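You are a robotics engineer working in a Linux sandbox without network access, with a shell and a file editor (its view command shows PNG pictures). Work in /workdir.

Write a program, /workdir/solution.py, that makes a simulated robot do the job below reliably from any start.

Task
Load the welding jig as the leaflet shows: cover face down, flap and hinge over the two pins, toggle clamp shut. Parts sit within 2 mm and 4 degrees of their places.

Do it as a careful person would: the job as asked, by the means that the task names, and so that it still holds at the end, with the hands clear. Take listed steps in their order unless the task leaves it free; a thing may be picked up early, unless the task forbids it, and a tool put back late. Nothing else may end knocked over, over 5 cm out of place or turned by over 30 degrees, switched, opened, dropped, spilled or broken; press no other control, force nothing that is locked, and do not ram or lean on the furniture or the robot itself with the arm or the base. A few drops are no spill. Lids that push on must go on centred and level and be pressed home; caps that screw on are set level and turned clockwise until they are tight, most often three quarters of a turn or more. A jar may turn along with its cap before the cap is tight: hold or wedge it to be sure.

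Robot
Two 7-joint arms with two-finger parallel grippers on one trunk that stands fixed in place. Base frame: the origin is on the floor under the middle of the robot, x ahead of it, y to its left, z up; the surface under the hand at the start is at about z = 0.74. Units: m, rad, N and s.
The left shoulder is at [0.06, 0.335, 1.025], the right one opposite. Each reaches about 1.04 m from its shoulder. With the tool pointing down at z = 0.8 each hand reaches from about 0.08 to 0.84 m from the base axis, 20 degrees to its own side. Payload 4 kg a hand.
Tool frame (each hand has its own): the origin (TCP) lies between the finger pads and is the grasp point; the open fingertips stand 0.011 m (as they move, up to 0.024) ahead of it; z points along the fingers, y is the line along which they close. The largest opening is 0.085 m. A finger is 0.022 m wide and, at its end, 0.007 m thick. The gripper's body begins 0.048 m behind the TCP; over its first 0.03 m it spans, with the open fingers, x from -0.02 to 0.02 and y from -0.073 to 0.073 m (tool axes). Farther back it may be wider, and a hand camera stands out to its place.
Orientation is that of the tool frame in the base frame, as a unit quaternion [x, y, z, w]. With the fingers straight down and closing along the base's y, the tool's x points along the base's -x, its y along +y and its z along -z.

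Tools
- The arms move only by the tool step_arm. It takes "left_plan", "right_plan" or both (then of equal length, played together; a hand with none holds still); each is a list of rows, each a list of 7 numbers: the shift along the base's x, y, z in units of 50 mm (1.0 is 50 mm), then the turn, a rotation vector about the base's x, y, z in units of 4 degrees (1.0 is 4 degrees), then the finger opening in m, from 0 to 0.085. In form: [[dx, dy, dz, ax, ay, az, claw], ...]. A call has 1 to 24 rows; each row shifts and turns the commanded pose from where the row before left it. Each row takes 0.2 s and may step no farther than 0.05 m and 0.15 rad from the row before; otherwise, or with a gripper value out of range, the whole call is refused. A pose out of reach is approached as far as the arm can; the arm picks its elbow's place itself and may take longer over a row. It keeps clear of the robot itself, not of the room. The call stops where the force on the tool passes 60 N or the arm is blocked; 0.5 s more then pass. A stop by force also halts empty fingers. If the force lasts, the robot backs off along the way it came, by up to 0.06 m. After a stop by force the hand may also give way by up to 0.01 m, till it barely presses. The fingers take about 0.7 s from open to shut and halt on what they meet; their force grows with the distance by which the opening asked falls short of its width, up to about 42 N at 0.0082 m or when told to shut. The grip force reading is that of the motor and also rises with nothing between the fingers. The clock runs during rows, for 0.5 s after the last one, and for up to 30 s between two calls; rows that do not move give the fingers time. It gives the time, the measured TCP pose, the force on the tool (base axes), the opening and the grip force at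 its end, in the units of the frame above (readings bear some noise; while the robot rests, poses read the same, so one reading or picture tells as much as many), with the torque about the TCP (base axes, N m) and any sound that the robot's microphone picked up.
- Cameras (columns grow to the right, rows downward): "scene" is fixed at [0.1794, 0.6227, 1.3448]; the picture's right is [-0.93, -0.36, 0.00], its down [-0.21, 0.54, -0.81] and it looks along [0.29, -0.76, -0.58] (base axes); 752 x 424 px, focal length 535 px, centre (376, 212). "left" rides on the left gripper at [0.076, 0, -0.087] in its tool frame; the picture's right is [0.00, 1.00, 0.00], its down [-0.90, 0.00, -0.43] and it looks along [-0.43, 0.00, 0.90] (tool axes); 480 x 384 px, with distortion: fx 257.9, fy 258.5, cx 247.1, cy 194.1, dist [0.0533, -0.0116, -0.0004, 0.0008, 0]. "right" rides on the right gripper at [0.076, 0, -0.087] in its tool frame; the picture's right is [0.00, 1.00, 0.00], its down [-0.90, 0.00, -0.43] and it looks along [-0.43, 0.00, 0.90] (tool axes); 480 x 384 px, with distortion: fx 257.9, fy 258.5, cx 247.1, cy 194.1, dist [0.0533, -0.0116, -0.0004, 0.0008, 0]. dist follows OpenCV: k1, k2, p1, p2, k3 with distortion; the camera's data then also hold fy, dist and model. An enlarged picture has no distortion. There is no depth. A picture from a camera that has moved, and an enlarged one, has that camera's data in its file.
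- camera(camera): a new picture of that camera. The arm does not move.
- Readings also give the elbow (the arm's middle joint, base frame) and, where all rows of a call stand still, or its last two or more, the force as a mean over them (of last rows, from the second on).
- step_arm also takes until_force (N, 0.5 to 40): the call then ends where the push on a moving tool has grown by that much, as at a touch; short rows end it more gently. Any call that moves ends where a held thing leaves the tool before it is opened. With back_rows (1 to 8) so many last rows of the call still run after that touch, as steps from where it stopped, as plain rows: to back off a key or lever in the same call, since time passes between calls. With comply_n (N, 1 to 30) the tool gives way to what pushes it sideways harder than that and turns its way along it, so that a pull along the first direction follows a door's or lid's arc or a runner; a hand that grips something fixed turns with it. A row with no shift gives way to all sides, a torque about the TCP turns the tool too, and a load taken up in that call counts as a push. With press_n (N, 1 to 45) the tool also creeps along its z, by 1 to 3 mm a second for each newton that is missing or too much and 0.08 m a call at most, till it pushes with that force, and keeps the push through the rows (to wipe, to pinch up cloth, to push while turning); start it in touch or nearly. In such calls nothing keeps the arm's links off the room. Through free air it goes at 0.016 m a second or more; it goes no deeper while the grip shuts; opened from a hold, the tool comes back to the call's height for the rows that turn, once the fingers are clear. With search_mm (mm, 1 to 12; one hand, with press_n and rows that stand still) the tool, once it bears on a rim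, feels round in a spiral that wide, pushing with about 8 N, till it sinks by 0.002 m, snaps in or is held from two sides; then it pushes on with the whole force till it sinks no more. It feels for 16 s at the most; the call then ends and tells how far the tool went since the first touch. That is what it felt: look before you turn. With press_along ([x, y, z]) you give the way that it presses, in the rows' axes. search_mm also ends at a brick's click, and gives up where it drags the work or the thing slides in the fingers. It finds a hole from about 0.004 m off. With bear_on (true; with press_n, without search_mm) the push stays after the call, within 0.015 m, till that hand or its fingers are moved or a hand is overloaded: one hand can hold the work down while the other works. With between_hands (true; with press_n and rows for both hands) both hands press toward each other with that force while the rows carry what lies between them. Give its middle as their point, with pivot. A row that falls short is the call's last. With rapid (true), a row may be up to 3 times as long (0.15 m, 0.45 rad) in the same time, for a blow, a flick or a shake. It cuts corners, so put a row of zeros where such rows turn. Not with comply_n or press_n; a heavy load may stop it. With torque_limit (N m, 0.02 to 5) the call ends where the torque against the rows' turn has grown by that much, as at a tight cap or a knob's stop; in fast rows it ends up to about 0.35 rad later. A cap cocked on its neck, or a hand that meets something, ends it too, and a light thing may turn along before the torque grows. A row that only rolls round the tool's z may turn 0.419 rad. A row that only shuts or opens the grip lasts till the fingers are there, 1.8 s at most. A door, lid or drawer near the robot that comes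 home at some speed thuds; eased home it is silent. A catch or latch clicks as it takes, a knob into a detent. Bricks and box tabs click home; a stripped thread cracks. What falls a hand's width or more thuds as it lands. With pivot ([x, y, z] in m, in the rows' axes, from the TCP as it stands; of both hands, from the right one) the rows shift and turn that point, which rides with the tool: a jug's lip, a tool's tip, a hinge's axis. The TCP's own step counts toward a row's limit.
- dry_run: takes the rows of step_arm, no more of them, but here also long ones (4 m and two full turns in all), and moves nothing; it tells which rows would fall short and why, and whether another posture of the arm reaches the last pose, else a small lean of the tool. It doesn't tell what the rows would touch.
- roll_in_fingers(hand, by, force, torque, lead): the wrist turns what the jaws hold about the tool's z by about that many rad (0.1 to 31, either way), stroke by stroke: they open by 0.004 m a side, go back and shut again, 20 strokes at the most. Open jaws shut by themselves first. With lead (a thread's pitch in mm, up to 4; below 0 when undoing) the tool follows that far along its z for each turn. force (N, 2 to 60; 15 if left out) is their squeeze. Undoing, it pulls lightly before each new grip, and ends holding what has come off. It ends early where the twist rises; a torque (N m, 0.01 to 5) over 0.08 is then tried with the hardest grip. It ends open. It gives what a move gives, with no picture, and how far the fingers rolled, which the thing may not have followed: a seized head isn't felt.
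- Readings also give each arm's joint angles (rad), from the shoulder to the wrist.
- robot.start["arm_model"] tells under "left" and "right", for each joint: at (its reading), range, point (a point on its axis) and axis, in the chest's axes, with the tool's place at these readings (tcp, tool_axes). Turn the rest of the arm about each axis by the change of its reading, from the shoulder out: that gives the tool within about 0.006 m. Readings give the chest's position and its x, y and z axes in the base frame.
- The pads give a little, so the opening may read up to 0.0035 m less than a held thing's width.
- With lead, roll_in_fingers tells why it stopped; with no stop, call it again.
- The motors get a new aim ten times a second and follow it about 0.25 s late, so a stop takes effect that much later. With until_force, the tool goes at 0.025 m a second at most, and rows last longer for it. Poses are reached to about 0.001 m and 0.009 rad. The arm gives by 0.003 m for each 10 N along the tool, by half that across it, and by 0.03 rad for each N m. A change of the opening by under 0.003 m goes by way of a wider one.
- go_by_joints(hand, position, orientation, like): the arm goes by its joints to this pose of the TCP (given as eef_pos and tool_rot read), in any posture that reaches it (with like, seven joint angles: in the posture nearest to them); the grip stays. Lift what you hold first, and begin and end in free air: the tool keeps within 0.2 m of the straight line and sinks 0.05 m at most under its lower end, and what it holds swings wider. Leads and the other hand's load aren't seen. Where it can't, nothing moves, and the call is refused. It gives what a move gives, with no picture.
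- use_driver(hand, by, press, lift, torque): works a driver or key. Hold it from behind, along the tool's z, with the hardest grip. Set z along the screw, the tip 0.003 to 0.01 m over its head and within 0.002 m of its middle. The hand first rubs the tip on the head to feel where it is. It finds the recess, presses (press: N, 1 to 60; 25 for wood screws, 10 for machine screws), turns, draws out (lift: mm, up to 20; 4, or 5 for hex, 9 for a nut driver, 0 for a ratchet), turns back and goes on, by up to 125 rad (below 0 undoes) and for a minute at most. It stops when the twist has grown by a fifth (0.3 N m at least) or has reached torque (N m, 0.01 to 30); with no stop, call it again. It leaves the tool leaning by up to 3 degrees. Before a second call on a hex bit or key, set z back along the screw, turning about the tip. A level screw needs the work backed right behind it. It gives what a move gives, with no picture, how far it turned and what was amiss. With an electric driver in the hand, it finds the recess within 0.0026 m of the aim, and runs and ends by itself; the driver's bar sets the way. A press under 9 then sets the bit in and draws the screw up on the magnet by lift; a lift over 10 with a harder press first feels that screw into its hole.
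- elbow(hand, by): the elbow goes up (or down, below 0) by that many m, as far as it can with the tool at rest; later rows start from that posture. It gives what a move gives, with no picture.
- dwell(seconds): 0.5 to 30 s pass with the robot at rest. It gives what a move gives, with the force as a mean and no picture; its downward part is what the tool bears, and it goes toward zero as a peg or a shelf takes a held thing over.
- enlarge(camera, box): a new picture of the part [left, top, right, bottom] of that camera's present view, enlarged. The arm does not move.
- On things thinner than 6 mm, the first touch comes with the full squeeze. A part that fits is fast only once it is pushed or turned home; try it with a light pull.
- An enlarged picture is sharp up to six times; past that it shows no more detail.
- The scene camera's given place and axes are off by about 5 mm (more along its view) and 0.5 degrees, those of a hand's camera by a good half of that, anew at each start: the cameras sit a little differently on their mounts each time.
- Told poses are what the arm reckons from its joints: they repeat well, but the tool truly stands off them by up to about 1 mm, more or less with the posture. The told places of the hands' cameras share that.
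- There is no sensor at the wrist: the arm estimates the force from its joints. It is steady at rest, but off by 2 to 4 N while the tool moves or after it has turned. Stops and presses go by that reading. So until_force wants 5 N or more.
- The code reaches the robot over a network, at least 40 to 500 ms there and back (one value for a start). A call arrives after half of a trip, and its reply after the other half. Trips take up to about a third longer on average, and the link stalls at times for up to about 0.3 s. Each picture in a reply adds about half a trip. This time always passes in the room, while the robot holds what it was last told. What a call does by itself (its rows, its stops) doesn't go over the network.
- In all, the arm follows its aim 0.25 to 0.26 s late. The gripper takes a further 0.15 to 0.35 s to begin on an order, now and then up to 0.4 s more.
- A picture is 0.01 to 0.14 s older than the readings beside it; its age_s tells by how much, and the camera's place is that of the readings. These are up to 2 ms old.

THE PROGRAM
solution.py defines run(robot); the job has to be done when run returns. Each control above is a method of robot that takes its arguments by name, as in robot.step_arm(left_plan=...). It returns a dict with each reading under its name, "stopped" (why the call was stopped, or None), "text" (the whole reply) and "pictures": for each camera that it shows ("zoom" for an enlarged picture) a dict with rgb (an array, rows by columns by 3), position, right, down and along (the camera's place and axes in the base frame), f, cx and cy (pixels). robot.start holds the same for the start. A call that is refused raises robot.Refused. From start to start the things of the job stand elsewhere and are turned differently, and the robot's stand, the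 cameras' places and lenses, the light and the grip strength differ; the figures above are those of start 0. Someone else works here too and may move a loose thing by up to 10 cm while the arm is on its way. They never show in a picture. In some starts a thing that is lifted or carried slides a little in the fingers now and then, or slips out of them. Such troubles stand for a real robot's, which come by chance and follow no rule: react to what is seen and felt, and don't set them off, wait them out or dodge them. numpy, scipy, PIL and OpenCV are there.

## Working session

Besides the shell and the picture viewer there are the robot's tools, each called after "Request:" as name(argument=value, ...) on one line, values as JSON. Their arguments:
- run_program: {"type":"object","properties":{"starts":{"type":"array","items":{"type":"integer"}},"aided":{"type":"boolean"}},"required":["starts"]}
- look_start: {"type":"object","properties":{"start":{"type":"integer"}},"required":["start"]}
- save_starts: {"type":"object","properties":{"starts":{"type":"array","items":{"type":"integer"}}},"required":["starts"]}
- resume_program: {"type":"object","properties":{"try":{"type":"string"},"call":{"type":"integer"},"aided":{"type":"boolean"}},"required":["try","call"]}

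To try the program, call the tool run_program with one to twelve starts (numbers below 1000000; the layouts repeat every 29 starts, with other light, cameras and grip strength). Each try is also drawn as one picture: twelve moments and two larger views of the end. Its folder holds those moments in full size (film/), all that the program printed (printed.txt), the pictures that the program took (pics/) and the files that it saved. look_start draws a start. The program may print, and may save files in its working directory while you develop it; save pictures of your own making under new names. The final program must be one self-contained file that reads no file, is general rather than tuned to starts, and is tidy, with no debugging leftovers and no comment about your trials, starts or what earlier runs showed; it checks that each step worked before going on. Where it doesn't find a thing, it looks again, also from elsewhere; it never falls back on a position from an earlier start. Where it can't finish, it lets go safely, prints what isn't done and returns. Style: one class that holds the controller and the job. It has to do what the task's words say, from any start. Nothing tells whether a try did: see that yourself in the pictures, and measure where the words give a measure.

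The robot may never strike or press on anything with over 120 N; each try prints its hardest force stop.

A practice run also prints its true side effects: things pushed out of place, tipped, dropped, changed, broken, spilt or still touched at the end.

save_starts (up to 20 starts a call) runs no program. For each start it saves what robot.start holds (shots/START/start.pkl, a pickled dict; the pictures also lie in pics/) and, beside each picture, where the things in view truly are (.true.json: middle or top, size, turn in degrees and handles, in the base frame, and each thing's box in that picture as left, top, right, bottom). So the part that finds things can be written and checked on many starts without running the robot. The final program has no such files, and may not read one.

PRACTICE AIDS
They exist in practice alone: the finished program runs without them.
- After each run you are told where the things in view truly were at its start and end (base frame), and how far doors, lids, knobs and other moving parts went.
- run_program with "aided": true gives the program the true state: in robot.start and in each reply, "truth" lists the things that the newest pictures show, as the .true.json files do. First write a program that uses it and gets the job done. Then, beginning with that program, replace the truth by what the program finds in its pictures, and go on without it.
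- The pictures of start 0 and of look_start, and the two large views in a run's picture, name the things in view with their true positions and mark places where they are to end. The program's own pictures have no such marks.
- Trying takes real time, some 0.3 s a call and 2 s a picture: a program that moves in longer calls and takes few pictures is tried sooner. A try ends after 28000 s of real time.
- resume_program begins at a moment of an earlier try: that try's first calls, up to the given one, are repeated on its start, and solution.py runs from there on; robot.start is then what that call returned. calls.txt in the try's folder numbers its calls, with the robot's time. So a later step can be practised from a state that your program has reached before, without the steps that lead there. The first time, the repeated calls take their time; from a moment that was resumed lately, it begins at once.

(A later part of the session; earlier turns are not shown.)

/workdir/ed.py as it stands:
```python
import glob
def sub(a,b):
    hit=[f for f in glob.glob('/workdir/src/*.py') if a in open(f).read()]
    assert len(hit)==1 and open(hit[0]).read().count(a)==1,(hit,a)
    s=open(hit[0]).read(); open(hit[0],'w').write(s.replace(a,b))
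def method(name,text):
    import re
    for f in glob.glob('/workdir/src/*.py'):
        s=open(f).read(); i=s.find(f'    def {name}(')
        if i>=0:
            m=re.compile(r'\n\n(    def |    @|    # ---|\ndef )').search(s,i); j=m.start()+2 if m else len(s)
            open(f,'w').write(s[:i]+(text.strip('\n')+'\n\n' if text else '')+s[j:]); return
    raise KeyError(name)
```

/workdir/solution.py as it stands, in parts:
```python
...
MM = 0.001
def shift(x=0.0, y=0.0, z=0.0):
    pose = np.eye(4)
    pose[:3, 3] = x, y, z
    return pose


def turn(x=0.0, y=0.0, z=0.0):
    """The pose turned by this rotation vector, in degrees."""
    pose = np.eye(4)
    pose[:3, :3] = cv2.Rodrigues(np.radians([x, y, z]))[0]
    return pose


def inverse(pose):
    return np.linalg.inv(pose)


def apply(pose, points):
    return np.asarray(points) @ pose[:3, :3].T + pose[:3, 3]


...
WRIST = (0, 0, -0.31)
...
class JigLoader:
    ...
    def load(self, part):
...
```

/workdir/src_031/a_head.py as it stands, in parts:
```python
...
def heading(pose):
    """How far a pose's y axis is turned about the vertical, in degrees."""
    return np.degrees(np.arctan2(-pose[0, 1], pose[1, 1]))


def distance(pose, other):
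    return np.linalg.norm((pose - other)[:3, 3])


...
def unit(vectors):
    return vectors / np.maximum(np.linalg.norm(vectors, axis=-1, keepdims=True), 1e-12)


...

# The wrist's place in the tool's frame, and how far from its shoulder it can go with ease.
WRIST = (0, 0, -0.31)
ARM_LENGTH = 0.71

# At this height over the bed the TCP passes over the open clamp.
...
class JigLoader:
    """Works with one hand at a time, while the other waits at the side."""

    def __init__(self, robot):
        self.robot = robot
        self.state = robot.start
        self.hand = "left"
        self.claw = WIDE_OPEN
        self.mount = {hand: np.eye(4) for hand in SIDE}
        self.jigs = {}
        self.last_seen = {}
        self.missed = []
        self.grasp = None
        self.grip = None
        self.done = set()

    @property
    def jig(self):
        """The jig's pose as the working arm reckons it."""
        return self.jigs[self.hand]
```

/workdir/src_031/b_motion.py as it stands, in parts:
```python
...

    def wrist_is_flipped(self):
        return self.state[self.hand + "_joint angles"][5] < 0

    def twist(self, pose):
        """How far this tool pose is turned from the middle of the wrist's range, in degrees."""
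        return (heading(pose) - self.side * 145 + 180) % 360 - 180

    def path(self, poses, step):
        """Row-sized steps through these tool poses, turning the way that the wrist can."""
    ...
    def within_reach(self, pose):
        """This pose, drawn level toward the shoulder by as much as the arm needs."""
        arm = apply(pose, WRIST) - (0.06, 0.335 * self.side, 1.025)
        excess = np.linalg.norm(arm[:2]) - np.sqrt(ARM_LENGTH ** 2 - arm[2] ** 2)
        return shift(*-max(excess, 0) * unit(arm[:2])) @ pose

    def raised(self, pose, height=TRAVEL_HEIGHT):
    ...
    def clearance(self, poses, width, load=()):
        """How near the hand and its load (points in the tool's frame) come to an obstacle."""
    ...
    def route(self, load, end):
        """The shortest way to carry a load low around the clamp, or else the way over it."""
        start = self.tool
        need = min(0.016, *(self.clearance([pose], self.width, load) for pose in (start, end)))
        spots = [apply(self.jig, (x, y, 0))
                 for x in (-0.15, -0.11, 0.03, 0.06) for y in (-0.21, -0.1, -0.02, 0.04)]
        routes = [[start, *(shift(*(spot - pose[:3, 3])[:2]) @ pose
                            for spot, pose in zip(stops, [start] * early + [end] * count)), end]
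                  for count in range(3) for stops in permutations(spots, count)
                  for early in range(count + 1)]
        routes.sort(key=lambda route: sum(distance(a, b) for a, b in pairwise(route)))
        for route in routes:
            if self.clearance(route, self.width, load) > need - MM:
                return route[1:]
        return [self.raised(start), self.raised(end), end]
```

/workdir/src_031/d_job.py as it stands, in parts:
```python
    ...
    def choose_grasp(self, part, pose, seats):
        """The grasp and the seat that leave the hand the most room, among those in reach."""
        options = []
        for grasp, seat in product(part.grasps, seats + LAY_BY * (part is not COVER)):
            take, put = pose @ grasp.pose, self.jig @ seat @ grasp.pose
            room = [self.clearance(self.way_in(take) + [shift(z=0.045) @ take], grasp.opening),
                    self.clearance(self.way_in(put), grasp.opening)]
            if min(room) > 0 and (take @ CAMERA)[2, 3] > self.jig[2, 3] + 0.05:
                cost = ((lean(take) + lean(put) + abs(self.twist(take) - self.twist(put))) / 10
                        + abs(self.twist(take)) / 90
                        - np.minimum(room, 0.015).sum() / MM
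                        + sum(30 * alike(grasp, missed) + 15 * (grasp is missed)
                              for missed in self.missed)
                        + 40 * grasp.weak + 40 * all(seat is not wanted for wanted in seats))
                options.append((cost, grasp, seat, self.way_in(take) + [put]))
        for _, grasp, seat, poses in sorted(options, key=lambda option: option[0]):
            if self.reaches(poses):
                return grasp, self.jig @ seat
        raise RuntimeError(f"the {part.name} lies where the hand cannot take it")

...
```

```bash
cd /workdir && cat dev.py | head -120; cat build.sh; cat marg.py; grep -n -i "stop" runs/031_start1013/log.txt | cut -c1-300
```

```text
# ---- development logging
import pickle as _pk, time as _tm, traceback as _tb
np.set_printoptions(precision=1, suppress=True, linewidth=200)
_LOG = []
def _f(L, v):
    if isinstance(v, np.ndarray) and v.shape == (4, 4):
        J = L.jigs.get(L.hand)
        if v[2, 3] > 0.5 and J is not None: v = inverse(J) @ v; tag = 'J'
        else: tag = ''
        if v[2, 2] < 0: v = v @ turn(y=180); tag += 'v'
        return f"{tag}<{v[:3,3]*1000} h{heading(v):.1f} {rotation(turn(z=-heading(v)) @ v)[:2]}>"
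    if isinstance(v, np.ndarray): return str(v * 1000) if v.size < 5 else 'arr'
    if isinstance(v, SimpleNamespace): return _f(L, v.pose) if hasattr(v, 'pose') else getattr(v, 'name', None) or f"v{getattr(v, 'n', '?')}"
    if isinstance(v, (list, tuple)): return '(' + ', '.join(_f(L, x) for x in v) + ')' if len(v) < 7 else f'[{len(v)}]'
    if isinstance(v, (float, np.floating)): return f'{v:.4g}'
    return str(v)
def _wrap(name, args=True, pre=False):
    fn = getattr(JigLoader, name)
    def w(L, *a, **k):
        if pre: _LOG.append(f"{L.state['time']:.0f} == {name} {' '.join(_f(L, x) for x in a[:2])}")
        r = fn(L, *a, **k)
        s = f"{L.state['time']:.0f} {name} {' '.join(_f(L, x) for x in (a[-2:] if name == 'move' else a if args else a[:1]))} -> "
        if name == 'make_view':
            r.n = L.nv = getattr(L, 'nv', 0) + 1
            _pk.dump((a, L.mount, L.jigs), open(f'view{r.n:03d}.pkl', 'wb')); _LOG.append(f'   view {r.n}'); return r
        s += _f(L, r)
        if name == 'move':
            if a: s += f" err {(L.tool - a[-1])[:3,3]*1000} {rotation(L.tool @ inverse(a[-1]))}"
            s += f" E{L.state[L.hand + '_elbow'][2]:.2f} q{L.state[L.hand + '_joint angles'][6]:.1f} F{L.state[L.hand + '_wrist_force']} w{L.width} {L.state.get('heard') or ''} {'STOP ' + L.state['stopped'][11:75].replace(' (right hand)','').replace(' (left hand)','') if L.state['stopped'] else ''} {'UNREACH ' + L.state['text'][max(L.state['text'].find('out of reach')-30,0):][:200].replace(chr(10),' ') if 'out of reach' in L.state['text'] else ''}"
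            s = '    ' + s
        if name == 'sense_grip': s += f' {_f(L, inverse(L.grip))} w{L.width}'
        if name == 'pick': s += f" ff{L.state[L.hand + '_finger_force']}"
        if name == 'calibrate': s += f" sup {L.support(JIG, L.jig, [*map(L.colours_of, a[0])], [2]):.2f} jig {L.jig[:3,3]*1000} {heading(L.jig):.2f} mount {L.mount[L.hand][:3,3]*1000} {rotation(L.mount[L.hand])}"
        if not pre: _LOG.append(s)
        return r
    setattr(JigLoader, name, w)
for _n in 'move make_view calibrate feel_bed inspect choose_grasp pick route clamp_is_shut'.split(): _wrap(_n)
for _n in 'best_fit sense_grip reaches'.split(): _wrap(_n, False)
for _n in 'locate transfer turn_over unwind retreat lower check_jig push_clamp set_down'.split(): _wrap(_n, pre=True)
def run(robot):
    L = JigLoader(robot); t0 = _tm.process_time()
    try: L.run()
    except Exception: print(_tb.format_exc()[-600:])
    finally:
        open('log.txt', 'w').write('\n'.join(_LOG) + '\n')
        c = lambda k: sum(k in l for l in _LOG)
        print(f"t{L.state['time']:.0f} cpu{_tm.process_time()-t0:.0f} transfers {[c('== transfer '+p.name) for p in PARTS]} inspects {c(' inspect ')} stops {c('STOP')} lost {c('left the tool')} unreach {c('UNREACH')}")
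#!/bin/sh
cd /workdir; cat src/*.py > solution.py; [ "$1" = final ] || cat dev.py >> solution.py; python -c "import solution"
import re,sys,glob,numpy as np
for d in sorted(glob.glob(f'runs/{sys.argv[1]}_*')):
    t=open(d+'/log.txt').read()
    ins={p:[float(x) for x in re.findall(rf' inspect {p} .*-> \(([\d.]+)',t)] for p in ('cover','flap','hinge')}
    F=[(np.linalg.norm(eval(f)),int(tm)) for tm,f in re.findall(r' (\d+) move .* F(\[[^\]]*\])',t)]
    chk=[re.findall(r'best_fit \w+ -> \(([\d.]+)',c.split('== ')[0]) for c in t.split('== check_jig')[1:]]
    jig=re.findall(r'best_fit jig -> \(([\d.]+)',t)
    print(d[9:],'jig',*[j[:4] for j in jig],*re.findall(r' sup (\S+)',t)[1::2],'insp',*['%.2f'%min(v or [0]) for v in ins.values()],'chk',*['/'.join(x[1:4] for x in c) for c in chk],'ang',*re.findall(r'clamp_is_shut .*-> (\S+)',t),'F %.0f@%d'%max(F),'ff',*set(x[:2] for x in re.findall(r'pick cover.*True ff(\S+)',t)))
173:    193 move Jv<[-40.4  26.2  24.5] h0.1 [-1.1  0.3]> -> False err [ 0.3 -0.5  1.7] [-0.3 -0.2 -0.2] E1.25 q1.5 F[-0.6, 0.2, 3.0] w0.001  STOP row 9: the force on the tool changed by as much as  
```

```bash
cd /workdir && cat > t24.py <<'E'
import pickle, numpy as np, re
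from solution import *
np.set_printoptions(precision=3, suppress=True)
s=pickle.load(open('shots/0/start.pkl','rb'))
m=s['arm_model']['right']
for k in 'at','range': print(k,np.array(m[k]).tolist())
P=np.array(m['point']);A=np.array(m['axis']);at=np.array(m['at'])
def fk(q):
    T=np.eye(4);pts=[]
    for i in range(7):
        pts.append(apply(T,P[i]))
        T=T@shift(*P[i])@turn(*(A[i]*np.degrees(q[i]-at[i])))@shift(*-P[i])
    E=shift(*m['tcp']);E[:3,:3]=np.array(m['tool_axes']).T
    return T@E,pts
for q4 in (1.5,2,2.2,2.4,m['range'][3][1]):
    q=at.copy();q[3]=q4
    T,p=fk(q)
    print(q4,np.linalg.norm(apply(T,WRIST)-(0.06,-0.335,0)),np.linalg.norm(p[5]-p[1]),p[1],apply(inverse(T),p[5]))
J=shift(.4308,-.0096,.7556)
for pos,h,r in [((-110.3,-163,68.6),-133,(-10.5,22.3)),((-108,-162.4,49),-133,(-10.5,22.3)),((-135.6,-171.1,123),-132.8,(2.5,16.8)),((-121.3,-155.5,126),-132.8,(2.5,6.8)),((-110,-150,27),-132.8,(2.5,6.8)),((-150,-210,50),-90,(0,0))]:
    T=J@shift(*np.array(pos)*MM)@turn(z=h)@turn(*r)@turn(y=180)
    w=apply(T,WRIST)-(0.06,-0.335,1.025);print(w,np.linalg.norm(w))
E
python t24.py; grep -h " calibrate" runs/0{27,28,31}_*/log.txt | sed 's/.* jig \[//; s/\].*//' | awk '{print int($1), int($2)}' | sort -n | uniq | awk 'NR%4==1' | tr '\n' ';'; sed -n 168,182p runs/031_start1013/log.txt | cut -c1-200
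```

```text
at [-0.18867, 0.307, -0.80372, 1.52926, 0.22166, 1.39818, 2.51327]
range [[-3.05433, 3.05433], [-2.19911, 2.19911], [-3.05433, 3.05433], [0.03491, 2.53073], [-3.05433, 3.05433], [-2.04204, 2.04204], [-3.05433, 3.05433]]
1.5 0.5396917245536724 0.5401623919287493 [ 0.059 -0.335  0.   ] [-0.   -0.   -0.31]
2 0.4035658706335984 0.40402543180237943 [ 0.059 -0.335  0.   ] [-0.   -0.   -0.31]
2.2 0.3429705127709766 0.3434178626855747 [ 0.059 -0.335  0.   ] [-0.   -0.   -0.31]
2.4 0.28052329092115297 0.280953284297874 [ 0.059 -0.335  0.   ] [-0.   -0.   -0.31]
2.53073 0.23958943777391326 0.24000427495700066 [ 0.059 -0.335  0.   ] [-0.   -0.   -0.31]
[0.221 0.039 0.081] 0.23862499273047538
[0.223 0.04  0.061] 0.2349937826770608
[0.165 0.098 0.15 ] 0.24318025799081003
[0.215 0.152 0.164] 0.31010946749118956
[0.226 0.158 0.065] 0.2831169514293566
[0.221 0.115 0.091] 0.2651002829119578
429 -109;430 -8;431 -11;431 -9;480 -10;480 39;481 -109;481 39;530 -109;531 -9;189 sense_grip flap -> True v<[-0.2 26.1 24.9] h-0.1 [-1.2  0.3]> w0.001
    191 move Jv<[-40.2  26.1  38.9] h-0.1 [-1.2  0.3]> -> True err [ 0.   0.7 -0.1] [-0.1 -0.1 -0. ] E1.26 q1.6 F[-1.5, 3.9, -4.7] w0.001   
   view 38
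191 best_fit flap -> (0.9093, J<[-39.9   0.5  13.9] h-0.2 [-0.2 -0.1]>)
191 sense_grip flap -> True v<[-0.4 26.2 25. ] h0.1 [-1.1  0.3]> w0.001
    193 move Jv<[-40.4  26.2  24.5] h0.1 [-1.1  0.3]> -> False err [ 0.3 -0.5  1.7] [-0.3 -0.2 -0.2] E1.25 q1.5 F[-0.6, 0.2, 3.0] w0.001  STOP row 9: the force on the tool changed by as much as  
   view 39
193 best_fit flap -> (0.9122, J<[-39.8  -0.6   0.9] h-0.5 [-1.3  0.4]>)
193 sense_grip flap -> True v<[-0.8 25.7 25.8] h0.4 [-0.1 -0.3]> w0.001
    196 move  -> True E1.25 q1.5 F[-1.3, 0.3, 3.2] w0.0101   
    197 move Jv<[-40.1  26.1  46.2] h-0.1 [-1.3  0.1]> -> True err [0.2 0.2 0.4] [-0.  0. -0.] E1.26 q1.6 F[-0.7, 0.6, 1.1] w0.0101   
    198 move Jv<[-39.9  27.9 126.2] h-0.1 [-1.3  0.1]> Jv<[-39.9  27.9 160. ] h-0.1 [-1.3  0.1]> -> True err [-0.7  0.  -0.2] [-0.  0. -0.] E1.31 q1.7 F[-0.2, -0.4, 0.6] w0.0101   
198 == locate flap
    202 move Jv<[-39.6 -16.6 160. ] h-89.7 [-0. 20.]> -> True err [ 1.1 -0.6 -0.5] [ 0.   0.3 -0. ] E1.38 q0.7 F[1.1, -1.9, 3.2] w0.0851   
   view 40
```

```bash
cd /workdir && cat > /tmp/e.py <<'E'
from ed import *
sub('''# The wrist's place in the tool's frame, and how far from its shoulder it can go with ease.
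WRIST = (0, 0, -0.31)
ARM_LENGTH = 0.71
''','''# The wrist's place in the tool's frame, and how near to and far from its shoulder it goes with ease.
WRIST = (0, 0, -0.31)
ARM_SPAN = (0.26, 0.71)
''')
sub('''    def wrist_is_flipped(self):
        return self.state[self.hand + "_joint angles"][5] < 0

    def twist(self, pose):
        """How far this tool pose is turned from the middle of the wrist's range, in degrees."""
        return (heading(pose) - self.side * 145 + 180) % 360 - 180
''','''    @property
    def joints(self):
        return self.state[self.hand + "_joint angles"]

    def wrist_is_flipped(self):
        return self.joints[5] < 0

    def twist(self, pose):
        """How far this tool pose is turned from the middle of the wrist's range, in degrees.
        Near half a turn, it counts the way that the wrist is wound now."""
        seam = 180 + 5 * self.side * self.joints[6]
        return (heading(pose) - self.side * 145 + seam) % 360 - seam
''')
sub('''        """This pose, drawn level toward the shoulder by as much as the arm needs."""
        arm = apply(pose, WRIST) - (0.06, 0.335 * self.side, 1.025)
        excess = np.linalg.norm(arm[:2]) - np.sqrt(ARM_LENGTH ** 2 - arm[2] ** 2)
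        return shift(*-max(excess, 0) * unit(arm[:2])) @ pose
''','''        """This pose, shifted level to or from the shoulder by as much as the arm needs."""
        *out, up = apply(pose, WRIST) - (0.06, 0.335 * self.side, 1.025)
        span = np.sqrt(np.maximum(np.square(ARM_SPAN) - up ** 2, 0))
        return shift(*np.clip(np.linalg.norm(out), *span) * unit(out) - out) @ pose
''')
sub('''            if self.clearance(route, self.width, load) > need - MM:
                return route[1:]
''','''            strain = max(distance(pose, self.within_reach(pose)) for pose in self.path(route, 0.03))
            if strain < 0.016 and self.clearance(route, self.width, load) > need - MM:
                return route[1:]
''')
sub('''                        + abs(self.twist(take)) / 90
''','''                        + (self.twist(take) / 100) ** 4
''')
E
PYTHONPATH=. python /tmp/e.py && ./build.sh && awk 'length>100' src/*.py; cat src/c_vision.py
```

```text
# The wrist's place in the tool's frame, and how near to and far from its shoulder it goes with ease.
        """The part's pose and views of it, sought where it was last seen and then all around the jig."""
    # ---------------------------------------------------------------- pictures

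    def picture(self, target, radius):
        """A view from the working hand, enlarged to a ball around the target."""
        lens = self.robot.start["pictures"][self.hand]
        size = np.array(lens["rgb"].shape[1::-1])
        local = apply(inverse(self.tool @ CAMERA), target)
        half = size / 2 * np.clip(2 * lens["f"] * radius / local[2] / size[1], 0.2, 1)
        centre = local[:2] / local[2] * lens["f"] + (lens["cx"], lens["cy"])
        centre = np.clip(centre, half, size - half)
        box = np.rint([*(centre - half), *(centre + half)]).astype(int).tolist()
        reply = self.robot.enlarge(camera=self.hand, box=box)
        return self.make_view(self.hand, reply["pictures"]["zoom"], self.tool, self.width)

    def look_at(self, target, radius, yaw, tilt, z):
        """Aim the camera at the target with the TCP at height z, and take a view."""
        pose = tool_pose((0, 0, z), yaw * self.side, tilt)
        camera = pose @ CAMERA
        aim = apply(camera, (0, 0, (target[2] - camera[2, 3]) / camera[2, 2]))
        self.claw = WIDE_OPEN
        self.travel(self.within_reach(shift(*target - aim) @ pose))
        return self.picture(target, radius)

    def make_view(self, hand, picture, tool, width):
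        """Prepare an undistorted picture for fitting, with the fingers masked out."""
        camera = tool @ CAMERA
        axes = np.c_[picture["right"], picture["down"], picture["along"]]
        camera[:3, :3] = Rotation.from_matrix(axes).as_matrix()
        image = cv2.GaussianBlur(picture["rgb"].astype(np.float32), (0, 0), 0.8)
        grain = np.percentile(np.linalg.norm(np.diff(image, axis=1), axis=2), 40)
        view = SimpleNamespace(
            hand=hand, camera=camera, tool=tool, image=image, grain=max(grain, 0.4),
            f=picture["f"], centre=np.array([picture["cx"], picture["cy"]]) - 0.5,
            free=np.ones(image.shape[:2], np.uint8))
        tip, half = fingertip(width), width / 2
        sections = [(0.012, half - 0.001, half + 0.009, tip + 0.001),
                    (0.012, half - 0.001, half + 0.015, tip - 0.018),
                    (0.012, half - 0.001, half + 0.017, tip - 0.042),
                    (0.014, half - 0.004, half + 0.033, tip - 0.046),
                    (0.020, 0.0, 0.075, -0.060)]
        for side, (near, far) in product((-1, 1), zip(sections, sections[1:])):
            corners = [(sign * x, side * y, z) for x, *ys, z in (near, far)
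                       for y in ys for sign in (-1, 1)]
            pixels = self.project(view, apply(tool, corners))
            cv2.fillConvexPoly(view.free, cv2.convexHull(pixels.astype(np.int32)), 0)
        cv2.rectangle(view.free, (0, 0), view.free.shape[::-1], 0, 6)
        return view

    @staticmethod
    def colours_of(view):
        """The same view with the greys taken out, which leaves the jig's bed and label."""
        image = view.image - view.image.mean(axis=2, keepdims=True)
        return SimpleNamespace(**{**vars(view), "image": image})

    def camera_pose(self, view):
        return view.camera @ self.mount[view.hand]

    def project(self, view, points):
        camera = self.camera_pose(view)
        local = (points - camera[:3, 3]) @ camera[:3, :3]
        return local[..., :2] / np.maximum(local[..., 2:], 0.005) * view.f + view.centre

    @staticmethod
    def sample(image, pixels, interpolation=cv2.INTER_LINEAR):
        return cv2.remap(image, pixels.astype(np.float32), None, interpolation)

    # ---------------------------------------------------------------- edge fitting

    def match_edges(self, thing, pose, view, reach):
        """For each visible sample of the model, the best picture edge within reach of it."""
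        camera = self.camera_pose(view)
        points = apply(pose, thing.edges[:, :3])
        tangents = thing.edges[:, 3:6] @ pose[:3, :3].T
        up = pose[:3, 2]
        # Where a wall shows, the edge seen may lie anywhere between its top and its foot.
        shows = np.sum(np.cross(tangents, up) * (camera[:3, 3] - points), axis=1) > 0
        half_wall = shows * thing.edges[:, 6] / 2
        points = points - half_wall[:, None] * up
        pixels = self.project(view, points)
        seen = self.sample(view.free, pixels[None], cv2.INTER_NEAREST)[0] > 0
        if not seen.any():
            return None
        points, tangents, pixels = points[seen], tangents[seen], pixels[seen]

        normals = unit(np.cross(tangents, points - camera[:3, 3]))
        along = unit(self.project(view, points + 1e-4 * tangents) - pixels)
        across = np.c_[along[:, 1], -along[:, 0]]
        scale = np.sum((self.project(view, points + 1e-4 * normals) - pixels) * across, 1) / 1e-4
        pixel = 1 / np.abs(scale)
        span = np.maximum(reach / pixel, 2.0)
        steps = np.arange(-np.ceil(span.max()) - 2, np.ceil(span.max()) + 3)
        strip = pixels[:, None] + steps[:, None] * across[:, None]
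        profile = sum(self.sample(view.image, strip + side * along[:, None])
                      for side in (-1.5, 0, 1.5)) / 3
        slope = np.linalg.norm(np.diff(profile, axis=1), axis=2) / view.grain
        before, here, after = slope[:, :-2], slope[:, 1:-1], slope[:, 2:]
        places = steps[1:-2] + 0.5 + 0.5 * (after - before) / np.maximum(
            2 * here - before - after, 1e-6)
        peaks = (here >= before) & (here > after) & (here > 1.5)
        peaks &= self.sample(view.free, strip[:, 1:-2], cv2.INTER_NEAREST) > 0
        merit = peaks * here / (here + 6) * np.maximum(1 - (places / span[:, None]) ** 2, 0)
        # The parts are plain, so an edge beyond another, seen from the material, counts for less.
        inner = np.maximum.accumulate((here * (merit > 0))[:, :0:-1], axis=1)[:, ::-1]
        merit[:, :-1] /= 1 + np.minimum(inner / np.maximum(here[:, :-1], 1), 1)
        best = np.arange(len(points)), merit.argmax(axis=1)
        return SimpleNamespace(
            index=np.flatnonzero(seen), points=points, normals=normals, pixel=pixel,
            offset=places[best] / scale, slack=half_wall[seen] * np.abs(normals @ up),
            strength=(merit[best] > 0) * np.clip(here[best] / 2 - 0.5, 0, 1))

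    @staticmethod
    def edge_weights(match, offset, reach):
        variance = (0.3 * match.pixel) ** 2 + match.slack ** 2 + (reach / 8) ** 2
        return match.strength / variance / (1 + offset ** 2 / (6 * variance)) ** 2

    @staticmethod
    def jacobian(match, frame):
        """How the samples move along their normals as this frame shifts and turns."""
        normals = match.normals @ frame[:3, :3]
        return np.c_[normals, np.cross(apply(inverse(frame), match.points), normals)]

    @staticmethod
    def stepped(pose, step):
        return pose @ shift(*step[:3]) @ turn(*np.degrees(step[3:]))

    def fit(self, thing, pose, views, reaches):
        """Refine a pose on the edges in these views, searching less far each round (mm)."""
        for reach in np.array(reaches) * MM:
            matches = [self.match_edges(thing, pose, view, reach) for view in views]
            pairs = [(match, self.jacobian(match, pose)) for match in matches if match]
            step = np.zeros(6)
            for _ in range(4):
                normal = np.diag([1, 1, 1] + [thing.radius ** 2] * 3) * 4 / reach ** 2
                right = np.zeros(6)
                for match, rows in pairs:
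                    weights = self.edge_weights(match, match.offset - rows @ step, reach)
                    normal += rows.T * weights @ rows
                    right += rows.T * weights @ match.offset
                step = np.linalg.solve(normal, right)
            pose = self.stepped(pose, step)
        return pose

    def support(self, thing, pose, views, reaches=()):
        """The share of a model's visible edges that the views bear out, each after its own fit."""
        found = seen = 0
        for view in views:
            match = self.match_edges(thing, self.fit(thing, pose, [view], reaches), view, 1.5 * MM)
            if match:
                error = np.maximum(np.abs(match.offset) - match.slack, 0)
                found += match.strength @ np.exp(-(error / (0.3 * MM + 0.5 * match.pixel)) ** 2)
                seen += len(error)
        return found / max(seen, (0.75 * len(views) - 0.25) * len(thing.edges))

    def calibrate(self, views):
        """Fit where the jig stands and how the camera sits on the hand to views of the jig."""
        sightings = []
        for view in map(self.colours_of, views):
            guesses = self.candidates(JIG, view, self.jig, 0.03, 1, yaws=[0])
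            pose = self.fit(JIG, guesses[0], [view], (14, 10, 6, 4, 2, 1, 1))
            match = self.match_edges(JIG, pose, view, MM)
            if match:
                to_camera = inverse(self.camera_pose(view))
                # The samples of one view share the arm's error, so they count for fewer.
                weights = np.sqrt(self.edge_weights(match, match.offset, MM) / 10)
                sightings.append((
                    inverse(view.camera), apply(inverse(pose), match.points),
                    unit(apply(to_camera, match.points + match.offset[:, None] * match.normals)),
                    weights[:, None] * match.normals @ to_camera[:3, :3].T))

        def poses(values):
            return (shift(*values[:3] * 3 * MM) @ turn(*values[3:6] * 0.3),
                    self.jig @ shift(*values[6:8]) @ turn(z=values[8] * 100))

        def errors(values):
            mount, jig = poses(values)
            result = [values]
            for to_hand, samples, rays, normals in sightings:
                points = apply(inverse(mount) @ to_hand @ jig, samples)
                miss = points - rays * np.linalg.norm(points, axis=1, keepdims=True)
                result.append(np.sum(miss * normals, axis=1))
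            return np.concatenate(result)

        solution = least_squares(errors, np.zeros(9), loss="soft_l1", x_scale="jac")
        self.mount[self.hand], self.jigs[self.hand] = poses(solution.x)

    # ---------------------------------------------------------------- searching

    def candidates(self, thing, view, plane, extent, count, yaws=None):
        """Poses parallel to a plane and at its height where the view resembles the model."""
        centre, tilt = plane[:3, 3], shift(*-plane[:3, 3]) @ plane
        size = fft.next_fast_len(int(2 * (extent + thing.radius) / thing.grid))
        fine = ((np.arange(2 * size) - 0.5) / 2 - size // 2) * thing.grid
        ray = centre - view.camera[:3, 3]
        axes = tilt[:3, :2].T - np.outer(tilt[2, :2], ray / ray[2])
        pixels = self.project(view, centre + np.dstack(np.meshgrid(fine, fine)) @ axes)
        image = cv2.GaussianBlur(self.sample(view.image, pixels), (0, 0), 1.0)
        free = cv2.erode(self.sample(view.free, pixels, cv2.INTER_NEAREST), np.ones((5, 5)))
        dx, dy = (cv2.Sobel(image, -1, *order) / 8 for order in ((1, 0), (0, 1)))
        # Edge directions are kept as doubled angles, so that clutter cancels out.
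        field = np.sum((dx + 1j * dy) ** 2, axis=2)
        power = np.abs(field)
        field *= free / (cv2.dilate(power, np.ones((5, 5))) + (1.5 * view.grain) ** 2)
        spectrum = fft.fft2(field.reshape(size, 2, size, 2).mean(axis=(1, 3)).astype(np.complex64))
        wave = 2 * np.pi ** 2 * (fft.fftfreq(size)[None] ** 2 + fft.fftfreq(size)[:, None] ** 2)
        spectrum *= np.exp(-0.8 ** 2 * wave) - np.exp(-3.0 ** 2 * wave)

        best, best_yaw = np.full((size, size), -np.inf, np.float32), np.zeros((size, size))
        for yaw in yaws or np.arange(0, 360, np.degrees(2.5 * thing.grid / thing.radius)):
            spin = np.exp(1j * np.radians(yaw))
            cells = (thing.edges[:, 0] + 1j * thing.edges[:, 1]) * spin / thing.grid
            template = np.zeros((size, size), np.complex64)
            np.add.at(template, (np.rint(cells.imag).astype(int), np.rint(cells.real).astype(int)),
                      -((thing.edges[:, 3] + 1j * thing.edges[:, 4]) * spin) ** 2)
            score = fft.ifft2(spectrum * fft.fft2(template).conj()).real
            best_yaw[score > best] = yaw
            best = np.maximum(best, score)
        poses = []
        for _ in range(count):
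            row, column = np.unravel_index(best.argmax(), best.shape)
            place = centre + (np.array([column, row]) - size // 2) * thing.grid @ axes
            poses.append(shift(*place) @ tilt @ turn(z=best_yaw[row, column]))
            cv2.circle(best, (int(column), int(row)), int(thing.radius / thing.grid / 4), -1e9, -1)
        return poses

    def best_fit(self, thing, guesses, views):
        """The best (score, pose) from these guesses, of which the first may be nearly right."""
        rough = sorted((self.fit(thing, guess, views, (7, 4, 2)) for guess in guesses),
                       key=lambda pose: -self.support(thing, pose, views))
        fine = [self.fit(thing, pose, views, (4, 2.5, 1.5, 1, 0.7)) for pose in rough[:3]]
        fine.append(self.fit(thing, guesses[0], views, (1.5, 1.5, 1, 0.7)))
        # Each view is judged after a slight fit of its own, which takes out the arm's error.
        scores = [self.support(thing, pose, views, (3, 1.5, 1)) for pose in fine]
        best = np.argmax(np.add(scores, [self.support(thing, pose, views) for pose in fine]))
        return scores[best], fine[best]

    def search(self, part, views, guess, extent):
        """The best supported (score, pose) of a part around a guess."""
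        slope = 1 / part.radius
        leaning = [turn(slope * np.cos(way), slope * np.sin(way))
                   for way in np.arange(8) * np.pi / 4]
        pose = guess
        for planes in [shift()], leaning + [shift(z=z * MM) for z in (-18, -9, 9, 18)]:
            guesses = [self.fit(part, found, [view], (5, 3))
                       for view in views for plane in shift(*guess[:3, 3]) @ planes
                       for found in self.candidates(part, view, plane, extent, 3)]
            for others in guesses, []:
                turned = [each @ turn(z=yaw) for each in [pose] + others for yaw in part.lookalikes]
                score, pose = self.best_fit(part, turned, views)
            if score > CLEAR:
                break
        return score, pose

    def tint(self, view, points, weights):
        """A weighted sum of the shares of red, green and blue at points of the jig's frame."""
        colours = self.sample(view.image, self.project(view, apply(self.jig, points)))
        return colours @ weights / (colours.sum(axis=-1) + 20)
```

Request:
run_program(starts=[1016,1017])

```text
start 1016: the program ran to its end; ended at 406 s after 224 calls; force stops 0; side effects: none; picture: runs/032_start1016/film.png
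truly, at the start (base frame, m): pressed cover middle [0.431, 0.165, 0.764], turned 90.0 degrees; tabbed flap middle [0.376, -0.227, 0.763], turned 7.0 degrees; flat hinge middle [0.481, -0.215, 0.759], turned -90.0 degrees; leaflet middle [0.719, 0.104, 0.873], turned -73.0 degrees; toggle clamp middle [0.391, -0.115, 0.829], turned to 95.0 degrees (shut 0.0, open 95.0); water tube middle [0.513, -0.415, 0.783], turned -90.0 degrees; copper shank middle [0.589, -0.415, 0.783], turned -90.0 degrees; electrode cap middle [0.501, -0.505, 0.752], turned -90.0 degrees
truly, at the end (base frame, m): pressed cover middle [0.431, -0.01, 0.76], turned 90.0 degrees; tabbed flap middle [0.391, -0.009, 0.764], turned -90.0 degrees; flat hinge middle [0.391, -0.041, 0.76], turned -90.0 degrees; water tube middle [0.513, -0.415, 0.783], turned -90.0 degrees; electrode cap middle [0.501, -0.505, 0.752], turned -90.0 degrees; copper shank middle [0.589, -0.415, 0.783], turned -90.0 degrees; red work t-shirt middle [0.43, 0.659, 0.784], its own corners (two of the hem, then the upper outer ends) [[0.419, 0.729, 0.741], [0.423, 0.518, 0.749], [0.369, 0.606, 0.741], [0.38, 0.644, 0.741]], the middle of its top edge [0.358, 0.589, 0.741], 13% lying open; toggle clamp middle [0.391, -0.051, 0.797], turned to 0.1 degrees (shut 0.0, open 95.0)
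truly, parts that move: toggle clamp turns from 0 (shut) to 95 (open) degrees: 95 at the start, 0.1 to 95 on the way, 0.1 at the end
The jig is loaded and clamped.
t406 cpu31 transfers [1, 2, 4] inspects 14 stops 3 lost 3 unreach 0

start 1017: the program ran to its end; ended at 282 s after 148 calls; force stops 0; side effects: none; picture: runs/032_start1017/film.png
truly, at the start (base frame, m): pressed cover middle [0.431, 0.165, 0.764], turned 90.0 degrees; tabbed flap middle [0.342, -0.141, 0.759], turned 125.0 degrees; flat hinge middle [0.481, -0.215, 0.759], turned -90.0 degrees; toggle clamp middle [0.391, -0.115, 0.829], turned to 95.0 degrees (shut 0.0, open 95.0); water tube middle [0.513, -0.415, 0.783], turned -90.0 degrees; copper shank middle [0.589, -0.415, 0.783], turned -90.0 degrees; electrode cap middle [0.501, -0.505, 0.752], turned -90.0 degrees; leaflet middle [0.717, -0.043, 0.873], turned -91.0 degrees
truly, at the end (base frame, m): pressed cover middle [0.431, -0.01, 0.76], turned 90.0 degrees; tabbed flap middle [0.391, -0.01, 0.764], turned -90.0 degrees; flat hinge middle [0.391, -0.041, 0.76], turned -90.0 degrees; water tube middle [0.513, -0.415, 0.783], turned -90.0 degrees; electrode cap middle [0.501, -0.505, 0.752], turned -90.0 degrees; copper shank middle [0.589, -0.415, 0.783], turned -90.0 degrees; toggle clamp middle [0.391, -0.051, 0.797], turned to 0.1 degrees (shut 0.0, open 95.0)
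truly, parts that move: toggle clamp turns from 0 (shut) to 95 (open) degrees: 95 at the start, 0.1 to 95 on the way, 0.1 at the end
The jig is loaded and clamped.
t282 cpu25 transfers [1, 1, 1] inspects 7 stops 0 lost 0 unreach 0
```

```bash
cd /workdir && grep -E "STOP|== transfer|choose_grasp| pick |sense_grip|route" runs/032_start1016/log.txt | cut -c1-250 | sed -n 8,70p
```

```text
128 sense_grip cover -> True v<[-14.4  43.4  19.2] h-179.9 [0.6 0.4]> w0.0185
130 sense_grip cover -> True v<[-14.4  43.4  19.3] h-179.9 [0.6 0.5]> w0.0185
131 sense_grip cover -> True v<[-14.4  43.5  19.2] h-179.9 [0.7 0.5]> w0.0185
133 sense_grip cover -> True v<[-14.4  43.5  19.2] h-179.9 [0.7 0.5]> w0.0185
135 sense_grip cover -> True v<[-14.3  43.5  19.3] h-180.0 [0.6 0.5]> w0.0185
157 == transfer flap J<[ -57.6 -216.8   -1. ] h97.4 [22.3 -3.3]>
157 choose_grasp flap J<[ -57.6 -216.8   -1. ] h97.4 [22.3 -3.3]> (<[-40.   0.   0.] h-0.0 [0. 0.]>) -> (v<[-8.3 26.  29.1] h180.0 [ 0. 20.]>, J<[-40.   0.   0.] h-0.0 [0. 0.]>)
166 pick flap J<[ -57.6 -216.8   -1. ] h97.4 [22.3 -3.3]> -> False ff0.0
183 == transfer flap J<[ -27.6 -211.1   -7.6] h93.7 [13.6  0.1]>
183 choose_grasp flap J<[ -27.6 -211.1   -7.6] h93.7 [13.6  0.1]> (<[-40.   0.   0.] h-0.0 [0. 0.]>) -> (v<[-8.3 26.  29.1] h180.0 [ 0. 20.]>, J<[-40.   0.   0.] h-0.0 [0. 0.]>)
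195 pick flap J<[ -27.6 -211.1   -7.6] h93.7 [13.6  0.1]> -> True ff14.7
197 sense_grip flap -> True v<[-7.2 25.3 29.9] h-180.0 [-0.5 19.3]> w0.0013
199 sense_grip flap -> True v<[-7.3 25.2 29.9] h-179.9 [-0.6 19.3]> w0.0013
199 route arr Jv<[-47.3  25.2  57.9] h-179.9 [-0.6 19.3]> -> (Jv<[  60.  -100.    69.5] h-86.4 [-13.4  19.7]>, Jv<[30.  40.  57.9] h-179.9 [-0.6 19.3]>, Jv<[-47.3  25.2  57.9] h-179.9 [-0.6 19.3]>)
208 sense_grip flap -> True v<[-7.4 26.1 28.3] h180.0 [ 1.3 19.3]> w0.0013
210 sense_grip flap -> True v<[-7.2 26.1 27.9] h-179.9 [ 1.9 19.3]> w0.0013
212 sense_grip flap -> True v<[-7.2 26.3 28.1] h-180.0 [ 1.6 19.6]> w0.0013
213 sense_grip flap -> True v<[-7.2 26.2 28.1] h-180.0 [ 1.5 19.2]> w0.0013
216 sense_grip flap -> True v<[-7.  26.1 27.9] h-180.0 [ 1.5 19.3]> w0.0013
235 == transfer hinge J<[  50.4 -204.8    0.3] h0.0 [-0.  -0.2]>
235 choose_grasp hinge J<[  50.4 -204.8    0.3] h0.0 [-0.  -0.2]> (<[-40.  -31.    1.2] h-0.0 [0. 0.]>, <[-40.  -31.    1.2] h180.0 [0. 0.]>) -> (v<[-0.   4.3 14.2] h-90.0 [ 0. -5.]>, J<[-40.  -31.    1.2] h-0.0 [0. 0.]>)
250 pick hinge J<[  50.4 -204.8    0.3] h0.0 [-0.  -0.2]> -> True ff21.7
251 sense_grip hinge -> True v<[-0.2  5.  13.2] h-89.9 [ 0.4 -5.3]> w0.0749
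253 sense_grip hinge -> True v<[-0.2  5.  13.2] h-89.9 [ 0.4 -5.2]> w0.0749
253 route arr Jv<[-40.2 -26.   38.2] h-89.9 [ 0.4 -5.2]> -> (Jv<[  60.  -210.    37.3] h-89.9 [ 0.3 -5.2]>, Jv<[ 60.  -20.   38.2] h-89.9 [ 0.4 -5.2]>, Jv<[-40.2 -26.   38.2] h-89.9 [ 0.4 -5.2]>)
    255 move Jv<[ 60.  -20.   38.2] h-89.9 [ 0.4 -5.2]> Jv<[-40.2 -26.   38.2] h-89.9 [ 0.4 -5.2]> -> False err [  99.5 -105.2    0.4] [ 0.1  0.2 -0. ] E1.34 q1.3 F[0.5, 0.9, 0.6] w0.0603  STOP row 8: the held thing left the tool; the commanded  
255 sense_grip hinge -> False v<[-0.2  5.  13.2] h-89.9 [ 0.4 -5.2]> w0.0603
274 == transfer hinge J<[  56.4 -174.3  -15.9] h-0.7 [-0.2 -0.2]>
274 choose_grasp hinge J<[  56.4 -174.3  -15.9] h-0.7 [-0.2 -0.2]> (<[-40.  -31.    1.2] h-0.0 [0. 0.]>, <[-40.  -31.    1.2] h180.0 [0. 0.]>) -> (v<[-0.   4.3 14.2] h-90.0 [ 0. -5.]>, J<[-40.  -31.    1.2] h-0.0 [0. 0.]>)
286 pick hinge J<[  56.4 -174.3  -15.9] h-0.7 [-0.2 -0.2]> -> True ff21.9
288 sense_grip hinge -> True v<[-0.3  6.4 16. ] h-89.7 [ 0.1 -5.6]> w0.0749
290 sense_grip hinge -> True v<[-0.3  6.3 16. ] h-89.7 [ 0.1 -5.6]> w0.0749
290 route arr Jv<[-40.3 -24.7  41. ] h-89.7 [ 0.1 -5.6]> -> (Jv<[  60. -100.   39.] h-90.4 [ 0.2 -5.3]>, Jv<[ 60. -20.  39.] h-90.4 [ 0.2 -5.3]>, Jv<[-40.3 -24.7  41. ] h-89.7 [ 0.1 -5.6]>)
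    292 move Jv<[ 60. -20.  39.] h-90.4 [ 0.2 -5.3]> Jv<[-40.3 -24.7  41. ] h-89.7 [ 0.1 -5.6]> -> False err [ 98.3 -97.5  -1.9] [ 0.1 -0.1 -0.5] E1.33 q1.3 F[-0.2, -0.5, -1.0] w0.0603  STOP row 5: the held thing left the tool; the commanded  
292 sense_grip hinge -> False v<[-0.3  6.3 16. ] h-89.7 [ 0.1 -5.6]> w0.0603
308 == transfer hinge J<[  56.9 -145.7  -16.1] h1.6 [-0.1 -0.1]>
308 choose_grasp hinge J<[  56.9 -145.7  -16.1] h1.6 [-0.1 -0.1]> (<[-40.  -31.    1.2] h-0.0 [0. 0.]>, <[-40.  -31.    1.2] h180.0 [0. 0.]>) -> (v<[-0.   4.3 14.2] h-90.0 [ 0. -5.]>, J<[-40.  -31.    1.2] h-0.0 [0. 0.]>)
321 pick hinge J<[  56.9 -145.7  -16.1] h1.6 [-0.1 -0.1]> -> True ff21.6
323 sense_grip hinge -> True v<[-0.1  5.3 16.1] h-90.2 [ 0.1 -4.9]> w0.0749
325 sense_grip hinge -> True v<[-0.1  5.2 16.1] h-90.2 [ 0.1 -5.1]> w0.0749
325 route arr Jv<[-40.1 -25.8  41.1] h-90.2 [ 0.1 -5.1]> -> (Jv<[ 60.  -20.   41.1] h-90.2 [ 0.1 -5.1]>, Jv<[-40.1 -25.8  41.1] h-90.2 [ 0.1 -5.1]>)
    327 move Jv<[ 60.  -20.   41.1] h-90.2 [ 0.1 -5.1]> Jv<[-40.1 -25.8  41.1] h-90.2 [ 0.1 -5.1]> -> False err [ 98.3 -36.   -1.1] [-0.   0.   1.1] E1.32 q1.2 F[-1.8, 1.6, -1.3] w0.0603  STOP row 8: the held thing left the tool; the commanded  
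327 sense_grip hinge -> False v<[-0.1  5.2 16.1] h-90.2 [ 0.1 -5.1]> w0.0603
338 == transfer hinge J<[ 67.6 -76.6   2.7] h-19.8 [24.6 -0.1]>
338 choose_grasp hinge J<[ 67.6 -76.6   2.7] h-19.8 [24.6 -0.1]> (<[-40.  -31.    1.2] h-0.0 [0. 0.]>, <[-40.  -31.    1.2] h180.0 [0. 0.]>) -> (v<[-0.   1.2 16.5] h-90.0 [ -0. -25.]>, J<[-40.  -31.    1.2] h-0.0 [0. 0.]>)
352 pick hinge J<[ 67.6 -76.6   2.7] h-19.8 [24.6 -0.1]> -> True ff21.8
354 sense_grip hinge -> True v<[-0.1  1.4 16.8] h-90.1 [  0.2 -24.9]> w0.0749
355 sense_grip hinge -> True v<[-0.3  1.3 16.8] h-90.2 [ -0. -25.]> w0.0749
355 route arr Jv<[-40.3 -29.7  41.8] h-90.2 [ -0. -25.]> -> (Jv<[ 30.  -20.   41.8] h-90.2 [ -0. -25.]>, Jv<[-40.3 -29.7  41.8] h-90.2 [ -0. -25.]>)
359 sense_grip hinge -> True v<[-0.5  1.3 16.7] h-90.2 [  0.1 -24.9]> w0.0749
361 sense_grip hinge -> True v<[-0.5  1.2 16.8] h-90.2 [  0.  -24.9]> w0.0749
363 sense_grip hinge -> True v<[-0.2  1.3 16.8] h-90.0 [  0.2 -24.8]> w0.0749
```

View /workdir/runs/032_start1016/film.png

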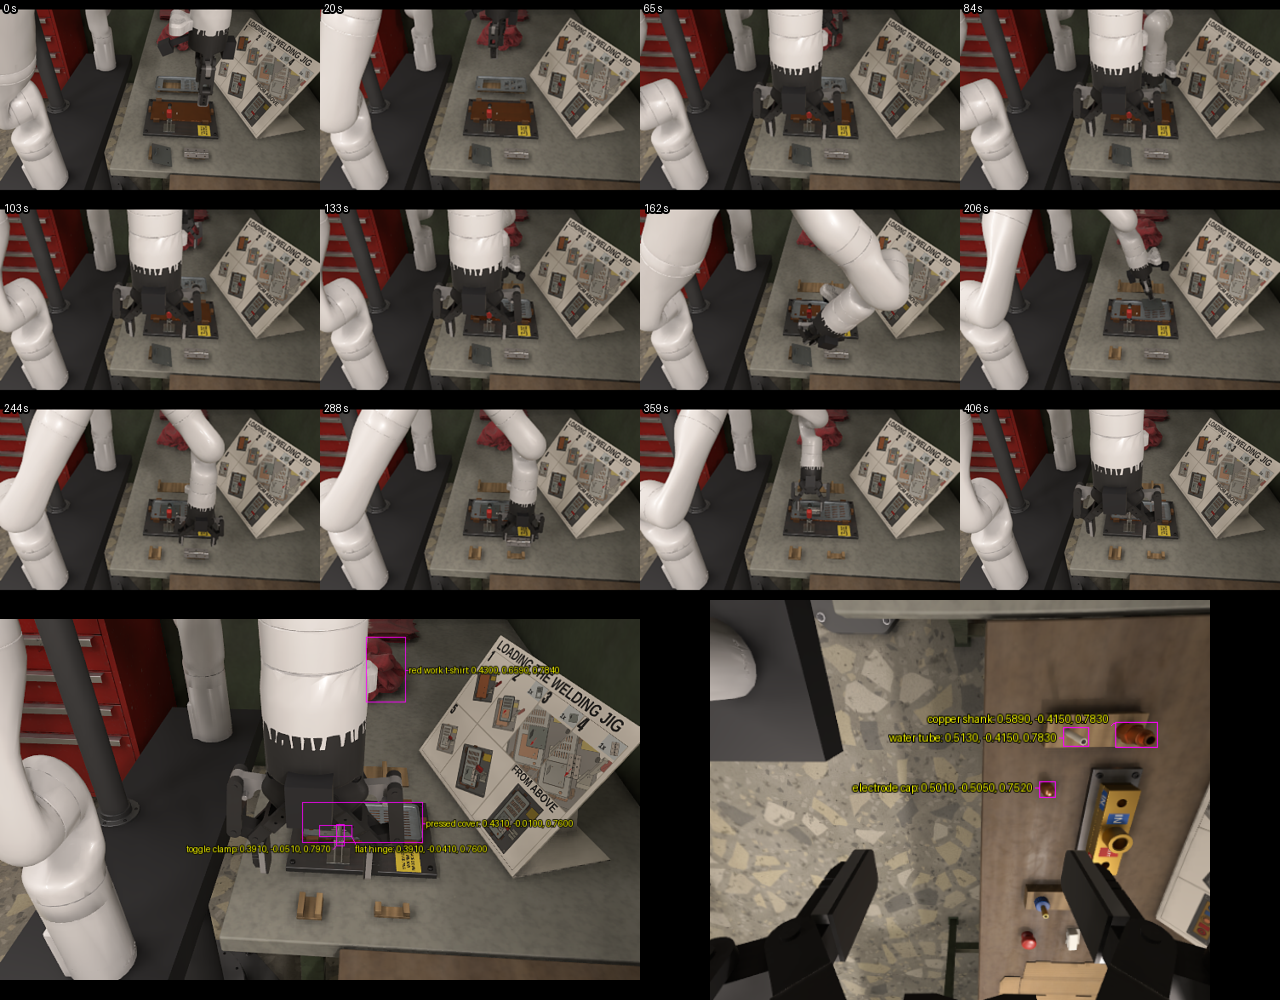

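```bash
cd /workdir && cat > /tmp/e.py <<'E'
from ed import *
sub("# The wrist's place in the tool's frame, and how near to and far from its shoulder it goes with ease.","# The wrist's place in the tool's frame, and its least and greatest easy distance from the shoulder.")
sub('''"""The part's pose and views of it, sought where it was last seen and then all around the jig."""''','''"""The part's pose and views of it, sought where it was last seen, then all around."""''')
E
PYTHONPATH=. python /tmp/e.py && ./build.sh && awk 'length>100' src/*.py
```

```text
(no output)
```

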